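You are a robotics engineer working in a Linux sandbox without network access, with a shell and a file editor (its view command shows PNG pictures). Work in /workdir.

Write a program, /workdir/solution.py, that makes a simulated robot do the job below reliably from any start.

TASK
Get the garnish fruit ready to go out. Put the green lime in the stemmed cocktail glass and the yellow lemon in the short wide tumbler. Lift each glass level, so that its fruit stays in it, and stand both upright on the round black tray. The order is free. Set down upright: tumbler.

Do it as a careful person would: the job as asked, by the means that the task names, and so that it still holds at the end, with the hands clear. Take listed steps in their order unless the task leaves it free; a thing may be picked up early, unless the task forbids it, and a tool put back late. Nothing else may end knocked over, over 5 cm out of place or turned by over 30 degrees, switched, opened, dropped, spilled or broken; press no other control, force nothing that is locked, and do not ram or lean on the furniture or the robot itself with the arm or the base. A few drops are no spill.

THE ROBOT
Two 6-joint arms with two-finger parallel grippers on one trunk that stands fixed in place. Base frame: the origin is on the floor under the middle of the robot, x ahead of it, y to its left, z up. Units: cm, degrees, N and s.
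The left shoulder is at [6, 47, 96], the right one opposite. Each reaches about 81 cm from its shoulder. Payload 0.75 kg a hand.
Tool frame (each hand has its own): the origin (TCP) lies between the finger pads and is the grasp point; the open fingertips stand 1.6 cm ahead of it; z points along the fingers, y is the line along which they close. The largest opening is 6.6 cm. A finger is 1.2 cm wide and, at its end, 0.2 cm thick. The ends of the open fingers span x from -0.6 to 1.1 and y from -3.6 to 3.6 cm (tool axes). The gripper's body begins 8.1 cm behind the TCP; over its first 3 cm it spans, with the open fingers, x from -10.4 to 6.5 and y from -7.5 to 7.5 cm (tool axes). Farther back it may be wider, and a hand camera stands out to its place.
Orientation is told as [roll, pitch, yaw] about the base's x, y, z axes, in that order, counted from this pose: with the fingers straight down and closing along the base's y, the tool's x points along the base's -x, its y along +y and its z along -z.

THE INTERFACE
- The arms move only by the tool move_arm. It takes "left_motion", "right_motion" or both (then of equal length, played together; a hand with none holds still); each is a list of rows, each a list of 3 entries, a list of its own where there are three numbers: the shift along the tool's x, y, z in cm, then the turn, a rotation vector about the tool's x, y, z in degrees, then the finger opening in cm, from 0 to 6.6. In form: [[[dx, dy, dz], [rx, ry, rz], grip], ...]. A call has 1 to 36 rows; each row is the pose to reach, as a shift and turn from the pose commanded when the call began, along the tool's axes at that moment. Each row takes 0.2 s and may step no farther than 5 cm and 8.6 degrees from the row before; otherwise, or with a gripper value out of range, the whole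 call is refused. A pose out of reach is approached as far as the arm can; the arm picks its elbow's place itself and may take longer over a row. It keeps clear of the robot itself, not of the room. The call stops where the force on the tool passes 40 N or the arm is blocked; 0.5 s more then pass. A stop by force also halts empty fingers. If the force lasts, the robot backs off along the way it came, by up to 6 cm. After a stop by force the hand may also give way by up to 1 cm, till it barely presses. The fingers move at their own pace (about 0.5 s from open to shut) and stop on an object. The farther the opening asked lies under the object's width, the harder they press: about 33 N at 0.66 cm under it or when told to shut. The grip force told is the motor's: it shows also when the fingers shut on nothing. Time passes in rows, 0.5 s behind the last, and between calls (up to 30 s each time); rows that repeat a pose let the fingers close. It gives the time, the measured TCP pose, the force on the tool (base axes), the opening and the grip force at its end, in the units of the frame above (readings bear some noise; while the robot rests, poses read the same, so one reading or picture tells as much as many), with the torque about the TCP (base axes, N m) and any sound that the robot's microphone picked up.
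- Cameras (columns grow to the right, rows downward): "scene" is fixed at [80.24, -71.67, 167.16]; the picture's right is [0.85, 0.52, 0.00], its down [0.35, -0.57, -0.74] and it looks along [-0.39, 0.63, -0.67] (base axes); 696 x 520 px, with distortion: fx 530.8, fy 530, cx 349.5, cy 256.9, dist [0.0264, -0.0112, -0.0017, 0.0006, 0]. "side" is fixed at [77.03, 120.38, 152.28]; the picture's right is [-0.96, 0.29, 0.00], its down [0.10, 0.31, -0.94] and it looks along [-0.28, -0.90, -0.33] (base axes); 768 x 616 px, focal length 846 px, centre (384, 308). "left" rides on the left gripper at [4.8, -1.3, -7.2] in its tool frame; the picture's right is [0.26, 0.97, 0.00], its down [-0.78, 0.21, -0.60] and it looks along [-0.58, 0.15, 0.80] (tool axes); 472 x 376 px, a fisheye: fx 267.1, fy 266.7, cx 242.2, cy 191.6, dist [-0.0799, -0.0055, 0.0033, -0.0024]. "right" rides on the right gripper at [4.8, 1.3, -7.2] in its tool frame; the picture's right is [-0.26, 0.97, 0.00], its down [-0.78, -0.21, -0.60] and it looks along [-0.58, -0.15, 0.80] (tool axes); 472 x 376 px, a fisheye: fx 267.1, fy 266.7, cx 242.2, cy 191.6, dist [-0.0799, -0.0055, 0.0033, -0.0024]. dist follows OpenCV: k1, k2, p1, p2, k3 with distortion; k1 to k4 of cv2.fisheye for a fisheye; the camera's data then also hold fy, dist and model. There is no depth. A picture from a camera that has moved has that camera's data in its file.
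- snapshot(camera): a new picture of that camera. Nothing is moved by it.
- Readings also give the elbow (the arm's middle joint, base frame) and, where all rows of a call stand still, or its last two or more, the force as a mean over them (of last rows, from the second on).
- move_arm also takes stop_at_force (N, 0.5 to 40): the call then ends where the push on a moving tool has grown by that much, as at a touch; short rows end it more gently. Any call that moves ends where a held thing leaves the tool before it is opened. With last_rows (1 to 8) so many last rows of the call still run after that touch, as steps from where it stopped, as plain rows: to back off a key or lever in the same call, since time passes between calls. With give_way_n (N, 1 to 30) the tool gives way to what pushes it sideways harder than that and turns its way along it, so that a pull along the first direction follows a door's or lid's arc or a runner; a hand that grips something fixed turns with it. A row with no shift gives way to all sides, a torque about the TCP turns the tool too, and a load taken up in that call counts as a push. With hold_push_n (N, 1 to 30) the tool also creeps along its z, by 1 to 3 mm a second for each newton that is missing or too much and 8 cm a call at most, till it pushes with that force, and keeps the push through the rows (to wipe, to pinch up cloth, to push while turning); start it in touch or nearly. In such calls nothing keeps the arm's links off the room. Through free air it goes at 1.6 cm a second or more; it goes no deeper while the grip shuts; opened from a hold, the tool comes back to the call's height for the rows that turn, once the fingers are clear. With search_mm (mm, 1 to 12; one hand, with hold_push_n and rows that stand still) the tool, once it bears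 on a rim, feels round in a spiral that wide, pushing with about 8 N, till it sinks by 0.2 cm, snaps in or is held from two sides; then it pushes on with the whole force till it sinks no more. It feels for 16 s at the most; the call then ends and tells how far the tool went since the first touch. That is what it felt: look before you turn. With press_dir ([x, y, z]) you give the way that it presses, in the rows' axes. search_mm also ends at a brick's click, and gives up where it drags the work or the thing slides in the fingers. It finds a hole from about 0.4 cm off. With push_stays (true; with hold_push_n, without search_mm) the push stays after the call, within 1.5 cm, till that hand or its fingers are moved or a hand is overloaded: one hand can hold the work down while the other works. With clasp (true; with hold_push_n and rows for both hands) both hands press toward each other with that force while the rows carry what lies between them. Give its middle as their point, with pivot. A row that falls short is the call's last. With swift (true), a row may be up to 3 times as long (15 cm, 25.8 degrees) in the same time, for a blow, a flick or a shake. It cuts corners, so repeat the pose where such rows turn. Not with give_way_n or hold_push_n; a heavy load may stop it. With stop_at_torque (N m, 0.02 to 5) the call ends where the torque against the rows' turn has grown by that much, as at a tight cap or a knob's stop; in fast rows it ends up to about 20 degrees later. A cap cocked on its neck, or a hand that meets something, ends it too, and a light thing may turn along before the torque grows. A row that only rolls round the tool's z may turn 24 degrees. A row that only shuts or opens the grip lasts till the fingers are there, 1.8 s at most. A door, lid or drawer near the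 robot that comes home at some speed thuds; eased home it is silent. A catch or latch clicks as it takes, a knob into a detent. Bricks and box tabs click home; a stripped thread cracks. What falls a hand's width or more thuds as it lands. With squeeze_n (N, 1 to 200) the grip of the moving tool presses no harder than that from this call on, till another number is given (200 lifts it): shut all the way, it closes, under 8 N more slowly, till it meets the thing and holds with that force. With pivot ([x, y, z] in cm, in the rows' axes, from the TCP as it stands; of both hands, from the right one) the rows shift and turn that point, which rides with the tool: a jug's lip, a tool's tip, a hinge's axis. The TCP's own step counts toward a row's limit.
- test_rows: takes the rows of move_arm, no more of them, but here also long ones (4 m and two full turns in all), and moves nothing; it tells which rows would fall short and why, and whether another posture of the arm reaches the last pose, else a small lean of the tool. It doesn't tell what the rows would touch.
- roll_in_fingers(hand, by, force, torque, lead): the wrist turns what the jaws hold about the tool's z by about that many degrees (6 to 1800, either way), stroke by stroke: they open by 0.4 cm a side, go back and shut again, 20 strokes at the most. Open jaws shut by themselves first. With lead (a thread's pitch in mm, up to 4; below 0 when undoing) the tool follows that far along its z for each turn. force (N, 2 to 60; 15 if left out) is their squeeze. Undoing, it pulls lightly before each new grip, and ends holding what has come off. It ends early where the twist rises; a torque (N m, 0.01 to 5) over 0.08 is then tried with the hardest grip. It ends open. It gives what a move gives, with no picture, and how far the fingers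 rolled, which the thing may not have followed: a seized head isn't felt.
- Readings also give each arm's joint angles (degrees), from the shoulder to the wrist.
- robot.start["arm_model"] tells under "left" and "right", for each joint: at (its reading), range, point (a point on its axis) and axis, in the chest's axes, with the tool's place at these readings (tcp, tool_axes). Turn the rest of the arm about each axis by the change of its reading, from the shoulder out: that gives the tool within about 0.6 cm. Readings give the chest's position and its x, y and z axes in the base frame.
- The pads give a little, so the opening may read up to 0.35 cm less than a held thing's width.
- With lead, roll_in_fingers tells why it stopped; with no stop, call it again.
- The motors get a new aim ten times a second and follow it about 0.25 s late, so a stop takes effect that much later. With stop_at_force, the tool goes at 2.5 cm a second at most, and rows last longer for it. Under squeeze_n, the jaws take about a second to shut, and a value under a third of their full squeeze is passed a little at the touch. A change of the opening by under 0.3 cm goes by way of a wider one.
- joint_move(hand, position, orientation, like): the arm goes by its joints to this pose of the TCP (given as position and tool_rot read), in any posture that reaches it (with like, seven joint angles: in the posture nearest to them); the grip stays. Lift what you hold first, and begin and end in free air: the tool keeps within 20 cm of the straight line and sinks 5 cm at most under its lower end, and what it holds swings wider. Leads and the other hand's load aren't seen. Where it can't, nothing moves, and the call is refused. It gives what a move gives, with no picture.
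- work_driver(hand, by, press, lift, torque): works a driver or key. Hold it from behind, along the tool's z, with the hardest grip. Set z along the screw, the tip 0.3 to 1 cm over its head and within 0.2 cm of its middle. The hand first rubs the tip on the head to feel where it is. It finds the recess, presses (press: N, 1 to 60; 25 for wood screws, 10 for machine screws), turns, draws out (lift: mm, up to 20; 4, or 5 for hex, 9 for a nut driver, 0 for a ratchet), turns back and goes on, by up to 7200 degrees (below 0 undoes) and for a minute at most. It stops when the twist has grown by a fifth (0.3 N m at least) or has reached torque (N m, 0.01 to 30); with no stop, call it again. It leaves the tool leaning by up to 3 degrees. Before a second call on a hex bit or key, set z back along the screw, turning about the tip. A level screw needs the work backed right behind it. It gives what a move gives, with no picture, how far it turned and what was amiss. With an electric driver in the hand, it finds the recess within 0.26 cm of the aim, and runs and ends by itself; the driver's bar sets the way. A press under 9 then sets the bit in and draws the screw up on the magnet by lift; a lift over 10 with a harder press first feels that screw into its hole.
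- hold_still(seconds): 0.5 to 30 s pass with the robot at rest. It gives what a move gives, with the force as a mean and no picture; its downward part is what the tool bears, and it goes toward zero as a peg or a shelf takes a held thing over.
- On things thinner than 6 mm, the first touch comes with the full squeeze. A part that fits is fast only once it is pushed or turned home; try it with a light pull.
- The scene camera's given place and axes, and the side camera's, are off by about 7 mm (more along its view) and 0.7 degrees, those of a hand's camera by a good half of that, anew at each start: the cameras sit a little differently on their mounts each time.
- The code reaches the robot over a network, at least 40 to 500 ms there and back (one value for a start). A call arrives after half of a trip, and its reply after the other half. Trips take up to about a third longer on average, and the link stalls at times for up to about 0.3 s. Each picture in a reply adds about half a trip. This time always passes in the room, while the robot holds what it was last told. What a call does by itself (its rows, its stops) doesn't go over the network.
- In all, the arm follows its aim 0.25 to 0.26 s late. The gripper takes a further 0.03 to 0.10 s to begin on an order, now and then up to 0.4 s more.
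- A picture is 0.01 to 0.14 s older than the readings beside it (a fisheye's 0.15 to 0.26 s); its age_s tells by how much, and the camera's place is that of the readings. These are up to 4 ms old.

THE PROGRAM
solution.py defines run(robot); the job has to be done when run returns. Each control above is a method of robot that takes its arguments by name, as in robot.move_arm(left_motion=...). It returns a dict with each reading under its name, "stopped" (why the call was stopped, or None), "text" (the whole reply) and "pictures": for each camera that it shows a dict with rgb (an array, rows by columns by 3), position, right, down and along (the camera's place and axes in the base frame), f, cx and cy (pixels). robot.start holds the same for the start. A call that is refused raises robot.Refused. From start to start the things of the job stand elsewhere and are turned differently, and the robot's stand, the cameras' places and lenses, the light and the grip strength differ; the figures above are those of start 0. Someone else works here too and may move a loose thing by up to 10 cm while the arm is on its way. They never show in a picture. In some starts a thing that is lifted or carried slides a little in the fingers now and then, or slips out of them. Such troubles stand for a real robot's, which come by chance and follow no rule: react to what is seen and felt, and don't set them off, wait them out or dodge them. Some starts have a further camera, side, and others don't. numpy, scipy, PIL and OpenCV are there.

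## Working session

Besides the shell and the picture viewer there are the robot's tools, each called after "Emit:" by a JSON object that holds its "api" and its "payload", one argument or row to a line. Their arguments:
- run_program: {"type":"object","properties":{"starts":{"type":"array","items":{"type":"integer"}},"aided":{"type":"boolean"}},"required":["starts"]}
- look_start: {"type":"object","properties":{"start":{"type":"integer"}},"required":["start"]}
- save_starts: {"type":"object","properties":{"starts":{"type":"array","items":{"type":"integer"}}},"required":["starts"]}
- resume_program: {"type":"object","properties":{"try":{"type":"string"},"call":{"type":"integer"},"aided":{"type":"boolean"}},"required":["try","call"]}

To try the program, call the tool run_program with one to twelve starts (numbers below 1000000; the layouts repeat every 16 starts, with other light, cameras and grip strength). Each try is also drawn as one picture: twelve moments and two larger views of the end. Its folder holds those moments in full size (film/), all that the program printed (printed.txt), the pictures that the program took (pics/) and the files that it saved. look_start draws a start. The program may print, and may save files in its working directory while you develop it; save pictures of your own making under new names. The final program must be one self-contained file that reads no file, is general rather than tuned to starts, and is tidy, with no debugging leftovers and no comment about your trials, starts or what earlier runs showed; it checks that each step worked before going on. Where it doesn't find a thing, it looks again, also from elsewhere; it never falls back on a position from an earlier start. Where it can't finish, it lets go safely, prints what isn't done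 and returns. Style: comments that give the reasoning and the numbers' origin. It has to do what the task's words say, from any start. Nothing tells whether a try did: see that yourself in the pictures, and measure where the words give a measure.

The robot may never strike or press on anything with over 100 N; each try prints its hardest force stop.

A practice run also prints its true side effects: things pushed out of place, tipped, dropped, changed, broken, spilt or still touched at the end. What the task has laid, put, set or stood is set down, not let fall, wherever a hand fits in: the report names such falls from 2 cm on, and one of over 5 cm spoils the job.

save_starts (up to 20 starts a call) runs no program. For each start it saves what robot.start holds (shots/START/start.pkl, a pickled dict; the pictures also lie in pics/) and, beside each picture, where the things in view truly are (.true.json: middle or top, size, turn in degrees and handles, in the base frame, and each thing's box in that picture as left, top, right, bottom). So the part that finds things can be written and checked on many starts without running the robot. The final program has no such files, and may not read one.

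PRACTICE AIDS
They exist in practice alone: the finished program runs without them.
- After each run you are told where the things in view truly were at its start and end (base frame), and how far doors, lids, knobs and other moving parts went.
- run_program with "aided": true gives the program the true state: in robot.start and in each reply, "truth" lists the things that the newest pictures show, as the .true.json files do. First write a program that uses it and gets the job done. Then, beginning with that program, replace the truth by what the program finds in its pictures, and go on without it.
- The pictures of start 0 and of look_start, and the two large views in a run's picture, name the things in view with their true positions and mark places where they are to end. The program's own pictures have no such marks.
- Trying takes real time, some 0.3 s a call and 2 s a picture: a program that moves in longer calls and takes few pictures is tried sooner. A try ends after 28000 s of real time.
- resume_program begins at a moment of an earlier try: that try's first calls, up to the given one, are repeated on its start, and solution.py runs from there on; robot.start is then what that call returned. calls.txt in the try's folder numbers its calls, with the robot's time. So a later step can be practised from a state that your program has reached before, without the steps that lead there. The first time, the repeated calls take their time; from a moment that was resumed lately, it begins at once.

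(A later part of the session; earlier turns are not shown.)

Emit:
{"api": "run_program", "payload": {
  "starts": [3014,3015,3016,3017,3018,3019]
}}

```text
start 3014: the program ran to its end; ended at 255 s after 219 calls; force stops 0; side effects: none; picture: runs/043_start3014/film.png
truly, at the start (base frame, cm): lime middle [34.5, -31.6, 92.3], turned 120.0 degrees; cocktail glass middle [46.6, -31.4, 97.0], turned -57.0 degrees; lemon middle [35.7, 33.5, 92.8], turned -144.0 degrees; tumbler middle [41.2, 19.5, 94.6], turned 61.0 degrees; round tray middle [41.0, -5.0, 91.3], turned -90.0 degrees; plastic cup middle [35.0, 61.0, 94.4], turned -90.0 degrees; plastic cup middle [46.0, 61.0, 94.4], turned 10.0 degrees; plastic cup middle [31.0, 71.0, 94.4], turned 60.0 degrees; plastic cup middle [42.0, 70.0, 94.4], turned -40.0 degrees; sponge middle [32.0, -71.0, 91.6]; lane five send button middle [57.9, -39.4, 90.2], slid to -0.0 (shut 0.0, open 0.2); lane one send button middle [60.0, 53.7, 90.2], slid to -0.0 (shut 0.0, open 0.2); lane two send button middle [57.1, 30.2, 90.2], slid to -0.0 (shut 0.0, open 0.2); tall glass middle [35.0, 84.0, 97.5], turned -90.0 degrees; jigger middle [55.0, 73.0, 94.4], turned -90.0 degrees; lane six send button middle [61.3, -62.7, 90.2], slid to -0.0 (shut 0.0, open 0.2)
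truly, at the end (base frame, cm): lime middle [36.8, -11.8, 102.0], turned -136.0 degrees; cocktail glass middle [36.9, -11.8, 97.4], turned -30.0 degrees; lemon middle [37.5, 2.1, 94.7], turned 116.0 degrees; tumbler middle [37.5, 2.0, 95.0], turned 46.0 degrees; round tray middle [41.0, -5.0, 91.3], turned -90.0 degrees; plastic cup middle [35.0, 61.0, 94.4], turned -90.0 degrees; plastic cup middle [46.0, 61.0, 94.4], turned 10.0 degrees; plastic cup middle [31.0, 71.0, 94.4], turned 60.0 degrees; sponge middle [32.0, -71.0, 91.6]; plastic cup middle [42.0, 70.0, 94.4], turned -40.0 degrees; lane five send button middle [57.9, -39.4, 90.2], slid to -0.0 (shut 0.0, open 0.2); lane one send button middle [60.0, 53.7, 90.2], slid to -0.0 (shut 0.0, open 0.2); lane two send button middle [57.1, 30.2, 90.2], slid to -0.0 (shut 0.0, open 0.2); tall glass middle [35.0, 84.0, 97.5], turned -90.0 degrees; jigger middle [55.0, 73.0, 94.4], turned -90.0 degrees; lane six send button middle [61.3, -62.7, 90.2], slid to -0.0 (shut 0.0, open 0.2)
truly, parts that move: lane five send button slides from 0 (shut) to 2 (open) mm: -0 at the start, -0 to -0 on the way, -0 at the end; lane one send button slides from 0 (shut) to 2 (open) mm: -0 at the start, -0 to -0 on the way, -0 at the end; lane two send button slides from 0 (shut) to 2 (open) mm: -0 at the start, -0 to -0 on the way, -0 at the end; lane six send button slides from 0 (shut) to 2 (open) mm: -0 at the start, -0 to -0 on the way, -0 at the end; lane three send button slides from 0 (shut) to 2 (open) mm: -0 at the start, -0 to -0 on the way, -0 at the end; lane four send button slides from 0 (shut) to 2 (open) mm: -0 at the start, -0 to -0 on the way, -0 at the end
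Setback: the fingers do not get down the wall of the cocktail glass.
Done: the tumbler stands on the tray with the lemon in it.
Done: the cocktail glass stands on the tray with the lime in it.

start 3015: the program ran to its end; ended at 253 s after 206 calls; force stops 0; side effects: none; picture: runs/043_start3015/film.png
truly, at the start (base frame, cm): lime middle [37.3, -31.1, 92.3], turned 150.0 degrees; cocktail glass middle [54.3, -28.0, 97.0], turned 112.0 degrees; lemon middle [37.3, 36.3, 92.8], turned 27.0 degrees; tumbler middle [57.9, 37.3, 94.6], turned 24.0 degrees; round tray middle [51.0, 5.0, 91.3], turned -90.0 degrees; sponge middle [42.0, -61.0, 91.6]; plastic cup middle [45.0, 71.0, 94.4], turned -90.0 degrees; plastic cup middle [56.0, 71.0, 94.4], turned 10.0 degrees; plastic cup middle [41.0, 81.0, 94.4], turned 60.0 degrees
truly, at the end (base frame, cm): lime middle [48.7, -2.0, 102.1], turned -138.0 degrees; cocktail glass middle [48.4, -2.3, 97.4], turned 136.0 degrees; lemon middle [46.6, 11.5, 95.8], turned 126.0 degrees; tumbler middle [46.7, 11.9, 95.0], turned -10.0 degrees; round tray middle [51.0, 5.0, 91.3], turned -90.0 degrees; sponge middle [42.0, -61.0, 91.6]; plastic cup middle [45.0, 71.0, 94.4], turned -90.0 degrees; plastic cup middle [56.0, 71.0, 94.4], turned 10.0 degrees; plastic cup middle [41.0, 81.0, 94.4], turned 60.0 degrees
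truly, parts that move: lane two send button slides from 0 (shut) to 2 (open) mm: -0 at the start, -0 to -0 on the way, -0 at the end; lane three send button slides from 0 (shut) to 2 (open) mm: -0 at the start, -0 to -0 on the way, -0 at the end; lane five send button slides from 0 (shut) to 2 (open) mm: -0 at the start, -0 to -0 on the way, -0 at the end; lane four send button slides from 0 (shut) to 2 (open) mm: -0 at the start, -0 to -0 on the way, -0 at the end; lane one send button slides from 0 (shut) to 2 (open) mm: -0 at the start, -0 to -0 on the way, -0 at the end; lane six send button slides from 0 (shut) to 2 (open) mm: -0 at the start, -0 to -0 on the way, -0 at the end
Done: the tumbler stands on the tray with the lemon in it.
Done: the cocktail glass stands on the tray with the lime in it.

start 3016: the program ran to its end; ended at 248 s after 210 calls; force stops 0; side effects: none; picture: runs/043_start3016/film.png
truly, at the start (base frame, cm): lime middle [39.3, -26.4, 92.3], turned 177.0 degrees; cocktail glass middle [50.1, -29.3, 97.0], turned 74.0 degrees; lemon middle [29.5, 38.3, 92.8], turned 13.0 degrees; tumbler middle [48.9, 32.5, 94.6], turned 141.0 degrees; round tray middle [37.3, 1.3, 91.2], turned -84.0 degrees; sponge middle [32.0, -61.0, 91.6]; plastic cup middle [35.0, 71.0, 94.4], turned -90.0 degrees; lane two send button middle [57.1, 40.2, 90.2], slid to -0.0 (shut 0.0, open 0.2); plastic cup middle [31.0, 81.0, 94.4], turned 60.0 degrees; lane six send button middle [61.3, -52.7, 90.2], slid to -0.0 (shut 0.0, open 0.2); plastic cup middle [42.0, 80.0, 94.4], turned -40.0 degrees; lane five send button middle [57.9, -29.4, 90.2], slid to -0.0 (shut 0.0, open 0.2); lane one send button middle [60.0, 63.7, 90.2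], slid to -0.0 (shut 0.0, open 0.2); coaster middle [35.0, -82.0, 91.5], turned -76.0 degrees; coaster middle [35.0, -82.0, 90.9], turned -83.0 degrees; coaster middle [35.0, -82.0, 90.3], turned -90.0 degrees
truly, at the end (base frame, cm): lime middle [33.1, -5.7, 102.1], turned 68.0 degrees; cocktail glass middle [33.4, -6.4, 97.4], turned 110.0 degrees; lemon middle [33.5, 8.5, 95.5], turned -161.0 degrees; tumbler middle [33.3, 8.8, 95.0], turned 106.0 degrees; round tray middle [37.3, 1.3, 91.2], turned -84.0 degrees; sponge middle [32.0, -61.0, 91.6]; plastic cup middle [35.0, 71.0, 94.4], turned -90.0 degrees; lane two send button middle [57.1, 40.2, 90.2], slid to -0.0 (shut 0.0, open 0.2); lane six send button middle [61.3, -52.7, 90.2], slid to -0.0 (shut 0.0, open 0.2); lane five send button middle [57.9, -29.4, 90.2], slid to -0.0 (shut 0.0, open 0.2); coaster middle [35.0, -82.0, 91.5], turned -76.0 degrees; coaster middle [35.0, -82.0, 90.9], turned -83.0 degrees; coaster middle [35.0, -82.0, 90.3], turned -90.0 degrees
truly, parts that move: lane two send button slides from 0 (shut) to 2 (open) mm: -0 at the start, -0 to -0 on the way, -0 at the end; lane six send button slides from 0 (shut) to 2 (open) mm: -0 at the start, -0 to -0 on the way, -0 at the end; lane five send button slides from 0 (shut) to 2 (open) mm: -0 at the start, -0 to -0 on the way, -0 at the end; lane one send button slides from 0 (shut) to 2 (open) mm: -0 at the start, -0 to -0 on the way, -0 at the end; lane three send button slides from 0 (shut) to 2 (open) mm: -0 at the start, -0 to -0 on the way, -0 at the end; lane four send button slides from 0 (shut) to 2 (open) mm: -0 at the start, -0 to -0 on the way, -0 at the end
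Done: the tumbler stands on the tray with the lemon in it.
Done: the cocktail glass stands on the tray with the lime in it.

start 3017: the program ran to its end; ended at 288 s after 224 calls; force stops 0; side effects: none; picture: runs/043_start3017/film.png
truly, at the start (base frame, cm): lime middle [32.5, -37.8, 92.3], turned -108.0 degrees; cocktail glass middle [45.5, -34.0, 97.0], turned 162.0 degrees; lemon middle [44.8, 25.9, 92.8], turned 82.0 degrees; tumbler middle [56.7, 27.1, 94.6], turned -89.0 degrees; round tray middle [46.0, 0.0, 91.3], turned -90.0 degrees; plastic cup middle [40.0, 66.0, 94.4], turned -90.0 degrees; sponge middle [37.0, -66.0, 91.6]; plastic cup middle [51.0, 66.0, 94.4], turned 10.0 degrees; plastic cup middle [36.0, 76.0, 94.4], turned 60.0 degrees; plastic cup middle [47.0, 75.0, 94.4], turned -40.0 degrees; lane two send button middle [62.1, 35.2, 90.2], slid to -0.0 (shut 0.0, open 0.2); lane five send button middle [62.9, -34.4, 90.2], slid to -0.0 (shut 0.0, open 0.2); lane one send button middle [65.0, 58.7, 90.2], slid to -0.0 (shut 0.0, open 0.2)
truly, at the end (base frame, cm): lime middle [41.9, -8.6, 102.0], turned 71.0 degrees; cocktail glass middle [41.9, -8.7, 97.4], turned -173.0 degrees; lemon middle [41.7, 6.0, 94.8], turned 105.0 degrees; tumbler middle [41.7, 6.0, 95.0], turned -113.0 degrees; round tray middle [46.0, 0.0, 91.3], turned -90.0 degrees; plastic cup middle [40.0, 66.0, 94.4], turned -90.0 degrees; sponge middle [37.0, -66.0, 91.6]; plastic cup middle [51.0, 66.0, 94.4], turned 10.0 degrees; plastic cup middle [36.0, 76.0, 94.4], turned 60.0 degrees; plastic cup middle [47.0, 75.0, 94.4], turned -40.0 degrees; lane two send button middle [62.1, 35.2, 90.2], slid to -0.0 (shut 0.0, open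 0.2); lane five send button middle [62.9, -34.4, 90.2], slid to -0.0 (shut 0.0, open 0.2)
truly, parts that move: lane two send button slides from 0 (shut) to 2 (open) mm: -0 at the start, -0 to -0 on the way, -0 at the end; lane five send button slides from 0 (shut) to 2 (open) mm: -0 at the start, -0 to -0 on the way, -0 at the end; lane one send button slides from 0 (shut) to 2 (open) mm: -0 at the start, -0 to -0 on the way, -0 at the end; lane three send button slides from 0 (shut) to 2 (open) mm: -0 at the start, -0 to -0 on the way, -0 at the end; lane four send button slides from 0 (shut) to 2 (open) mm: -0 at the start, -0 to -0 on the way, -0 at the end; lane six send button slides from 0 (shut) to 2 (open) mm: -0 at the start, -0 to -0 on the way, -0 at the end
Setback: the fingers do not get down the wall of the cocktail glass.
Done: the tumbler stands on the tray with the lemon in it.
Done: the cocktail glass stands on the tray with the lime in it.

start 3018: the program ran to its end; ended at 287 s after 200 calls; force stops 0; side effects: none; picture: runs/043_start3018/film.png
truly, at the start (base frame, cm): lime middle [45.0, -27.3, 92.3], turned 132.0 degrees; cocktail glass middle [60.8, -35.6, 97.0], turned 58.0 degrees; lemon middle [44.9, 24.4, 92.8], turned 109.0 degrees; tumbler middle [61.5, 26.7, 94.6], turned -158.0 degrees; round tray middle [56.0, 0.0, 91.3], turned -90.0 degrees; sponge middle [47.0, -66.0, 91.6]; plastic cup middle [50.0, 66.0, 94.4], turned -90.0 degrees; plastic cup middle [46.0, 76.0, 94.4], turned 60.0 degrees; plastic cup middle [61.0, 66.0, 94.4], turned 10.0 degrees; plastic cup middle [57.0, 75.0, 94.4], turned -40.0 degrees
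truly, at the end (base frame, cm): lime middle [53.4, -6.7, 102.1], turned -126.0 degrees; cocktail glass middle [53.6, -7.3, 97.4], turned 90.0 degrees; lemon middle [51.7, 6.8, 94.7], turned 143.0 degrees; tumbler middle [51.7, 6.8, 95.0], turned 180.0 degrees; round tray middle [56.0, 0.0, 91.3], turned -90.0 degrees; sponge middle [47.0, -66.0, 91.6]; plastic cup middle [50.0, 66.0, 94.4], turned -90.0 degrees; plastic cup middle [46.0, 76.0, 94.4], turned 60.0 degrees; plastic cup middle [61.0, 66.0, 94.4], turned 10.0 degrees; plastic cup middle [57.0, 75.0, 94.4], turned -40.0 degrees
truly, parts that move: lane two send button slides from 0 (shut) to 2 (open) mm: -0 at the start, -0 to -0 on the way, -0 at the end; lane three send button slides from 0 (shut) to 2 (open) mm: -0 at the start, -0 to -0 on the way, -0 at the end; lane five send button slides from 0 (shut) to 2 (open) mm: -0 at the start, -0 to -0 on the way, -0 at the end; lane four send button slides from 0 (shut) to 2 (open) mm: -0 at the start, -0 to -0 on the way, -0 at the end; lane one send button slides from 0 (shut) to 2 (open) mm: -0 at the start, -0 to -0 on the way, -0 at the end; lane six send button slides from 0 (shut) to 2 (open) mm: -0 at the start, -0 to -0 on the way, -0 at the end
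Done: the tumbler stands on the tray with the lemon in it.
Done: the cocktail glass stands on the tray with the lime in it.

start 3019: the program ran to its end; ended at 231 s after 205 calls; force stops 0; side effects: none; picture: runs/043_start3019/film.png
truly, at the start (base frame, cm): lime middle [30.4, -27.4, 92.3], turned -24.0 degrees; cocktail glass middle [47.8, -36.1, 97.0], turned 17.0 degrees; lemon middle [32.8, 33.7, 92.8], turned -37.0 degrees; tumbler middle [48.0, 33.3, 94.6], turned 160.0 degrees; round tray middle [46.0, 0.0, 91.3], turned -90.0 degrees; plastic cup middle [40.0, 66.0, 94.4], turned -90.0 degrees; sponge middle [37.0, -66.0, 91.6]; plastic cup middle [51.0, 66.0, 94.4], turned 10.0 degrees; plastic cup middle [36.0, 76.0, 94.4], turned 60.0 degrees; plastic cup middle [47.0, 75.0, 94.4], turned -40.0 degrees; lane two send button middle [62.1, 35.2, 90.2], slid to -0.0 (shut 0.0, open 0.2); lane five send button middle [62.9, -34.4, 90.2], slid to -0.0 (shut 0.0, open 0.2); lane one send button middle [65.0, 58.7, 90.2], slid to -0.0 (shut 0.0, open 0.2)
truly, at the end (base frame, cm): lime middle [42.9, -8.3, 102.0], turned 47.0 degrees; cocktail glass middle [42.8, -8.5, 97.4], turned 43.0 degrees; lemon middle [42.8, 6.4, 95.8], turned 117.0 degrees; tumbler middle [42.4, 6.8, 95.0], turned 128.0 degrees; round tray middle [46.0, 0.0, 91.3], turned -90.0 degrees; plastic cup middle [40.0, 66.0, 94.4], turned -90.0 degrees; sponge middle [37.0, -66.0, 91.6]; plastic cup middle [51.0, 66.0, 94.4], turned 10.0 degrees; plastic cup middle [36.0, 76.0, 94.4], turned 60.0 degrees; plastic cup middle [47.0, 75.0, 94.4], turned -40.0 degrees; lane two send button middle [62.1, 35.2, 90.2], slid to -0.0 (shut 0.0, open 0.2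); lane five send button middle [62.9, -34.4, 90.2], slid to -0.0 (shut 0.0, open 0.2)
truly, parts that move: lane two send button slides from 0 (shut) to 2 (open) mm: -0 at the start, -0 to -0 on the way, -0 at the end; lane five send button slides from 0 (shut) to 2 (open) mm: -0 at the start, -0 to -0 on the way, -0 at the end; lane one send button slides from 0 (shut) to 2 (open) mm: -0 at the start, -0 to -0 on the way, -0 at the end; lane three send button slides from 0 (shut) to 2 (open) mm: -0 at the start, -0 to -0 on the way, -0 at the end; lane four send button slides from 0 (shut) to 2 (open) mm: -0 at the start, -0 to -0 on the way, -0 at the end; lane six send button slides from 0 (shut) to 2 (open) mm: -0 at the start, -0 to -0 on the way, -0 at the end
Done: the tumbler stands on the tray with the lemon in it.
Done: the cocktail glass stands on the tray with the lime in it.
```

View /workdir/runs/042_start3008/film.png

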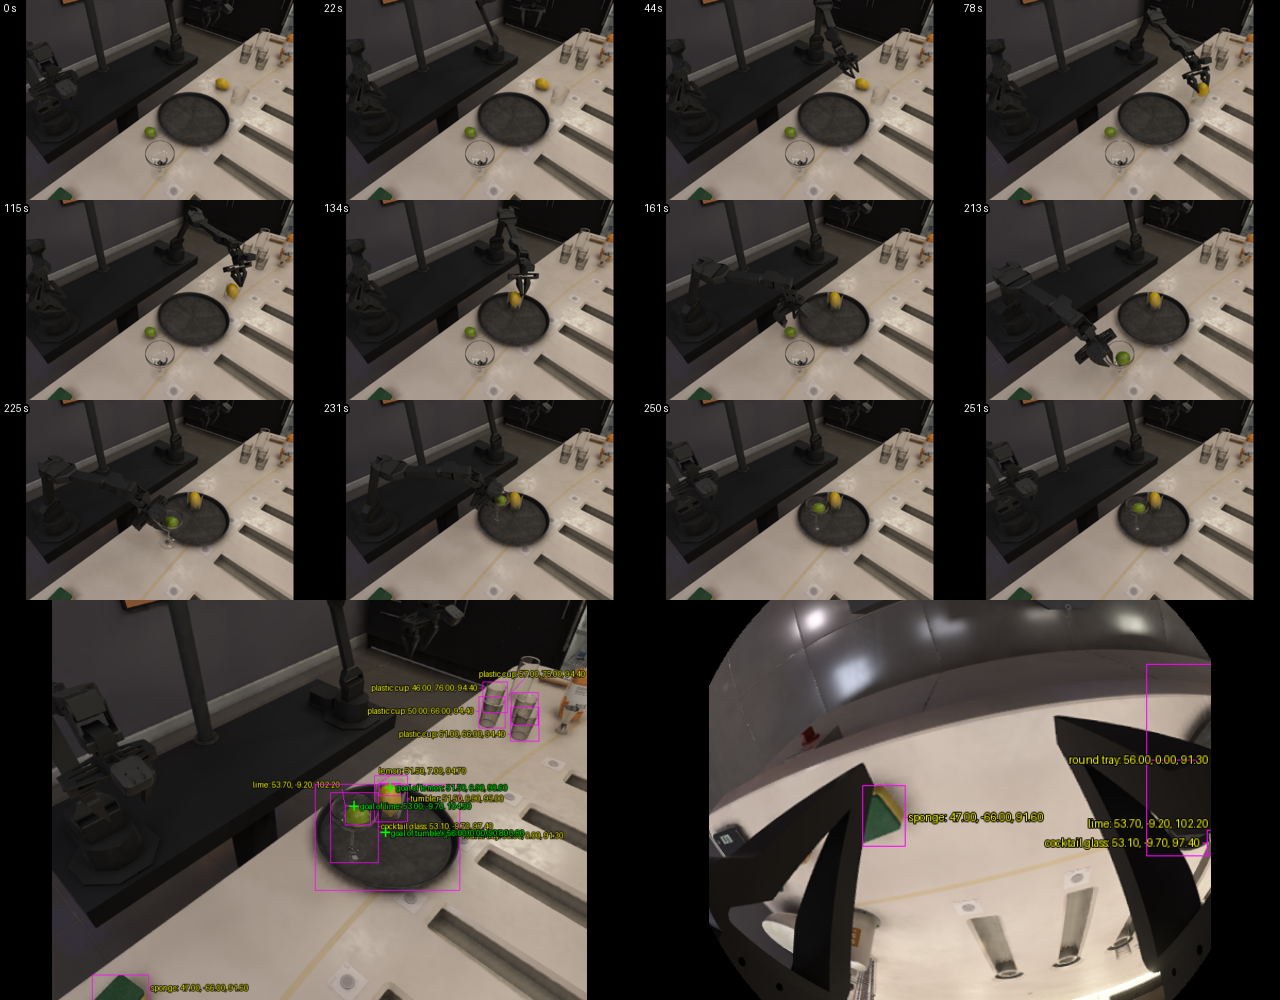

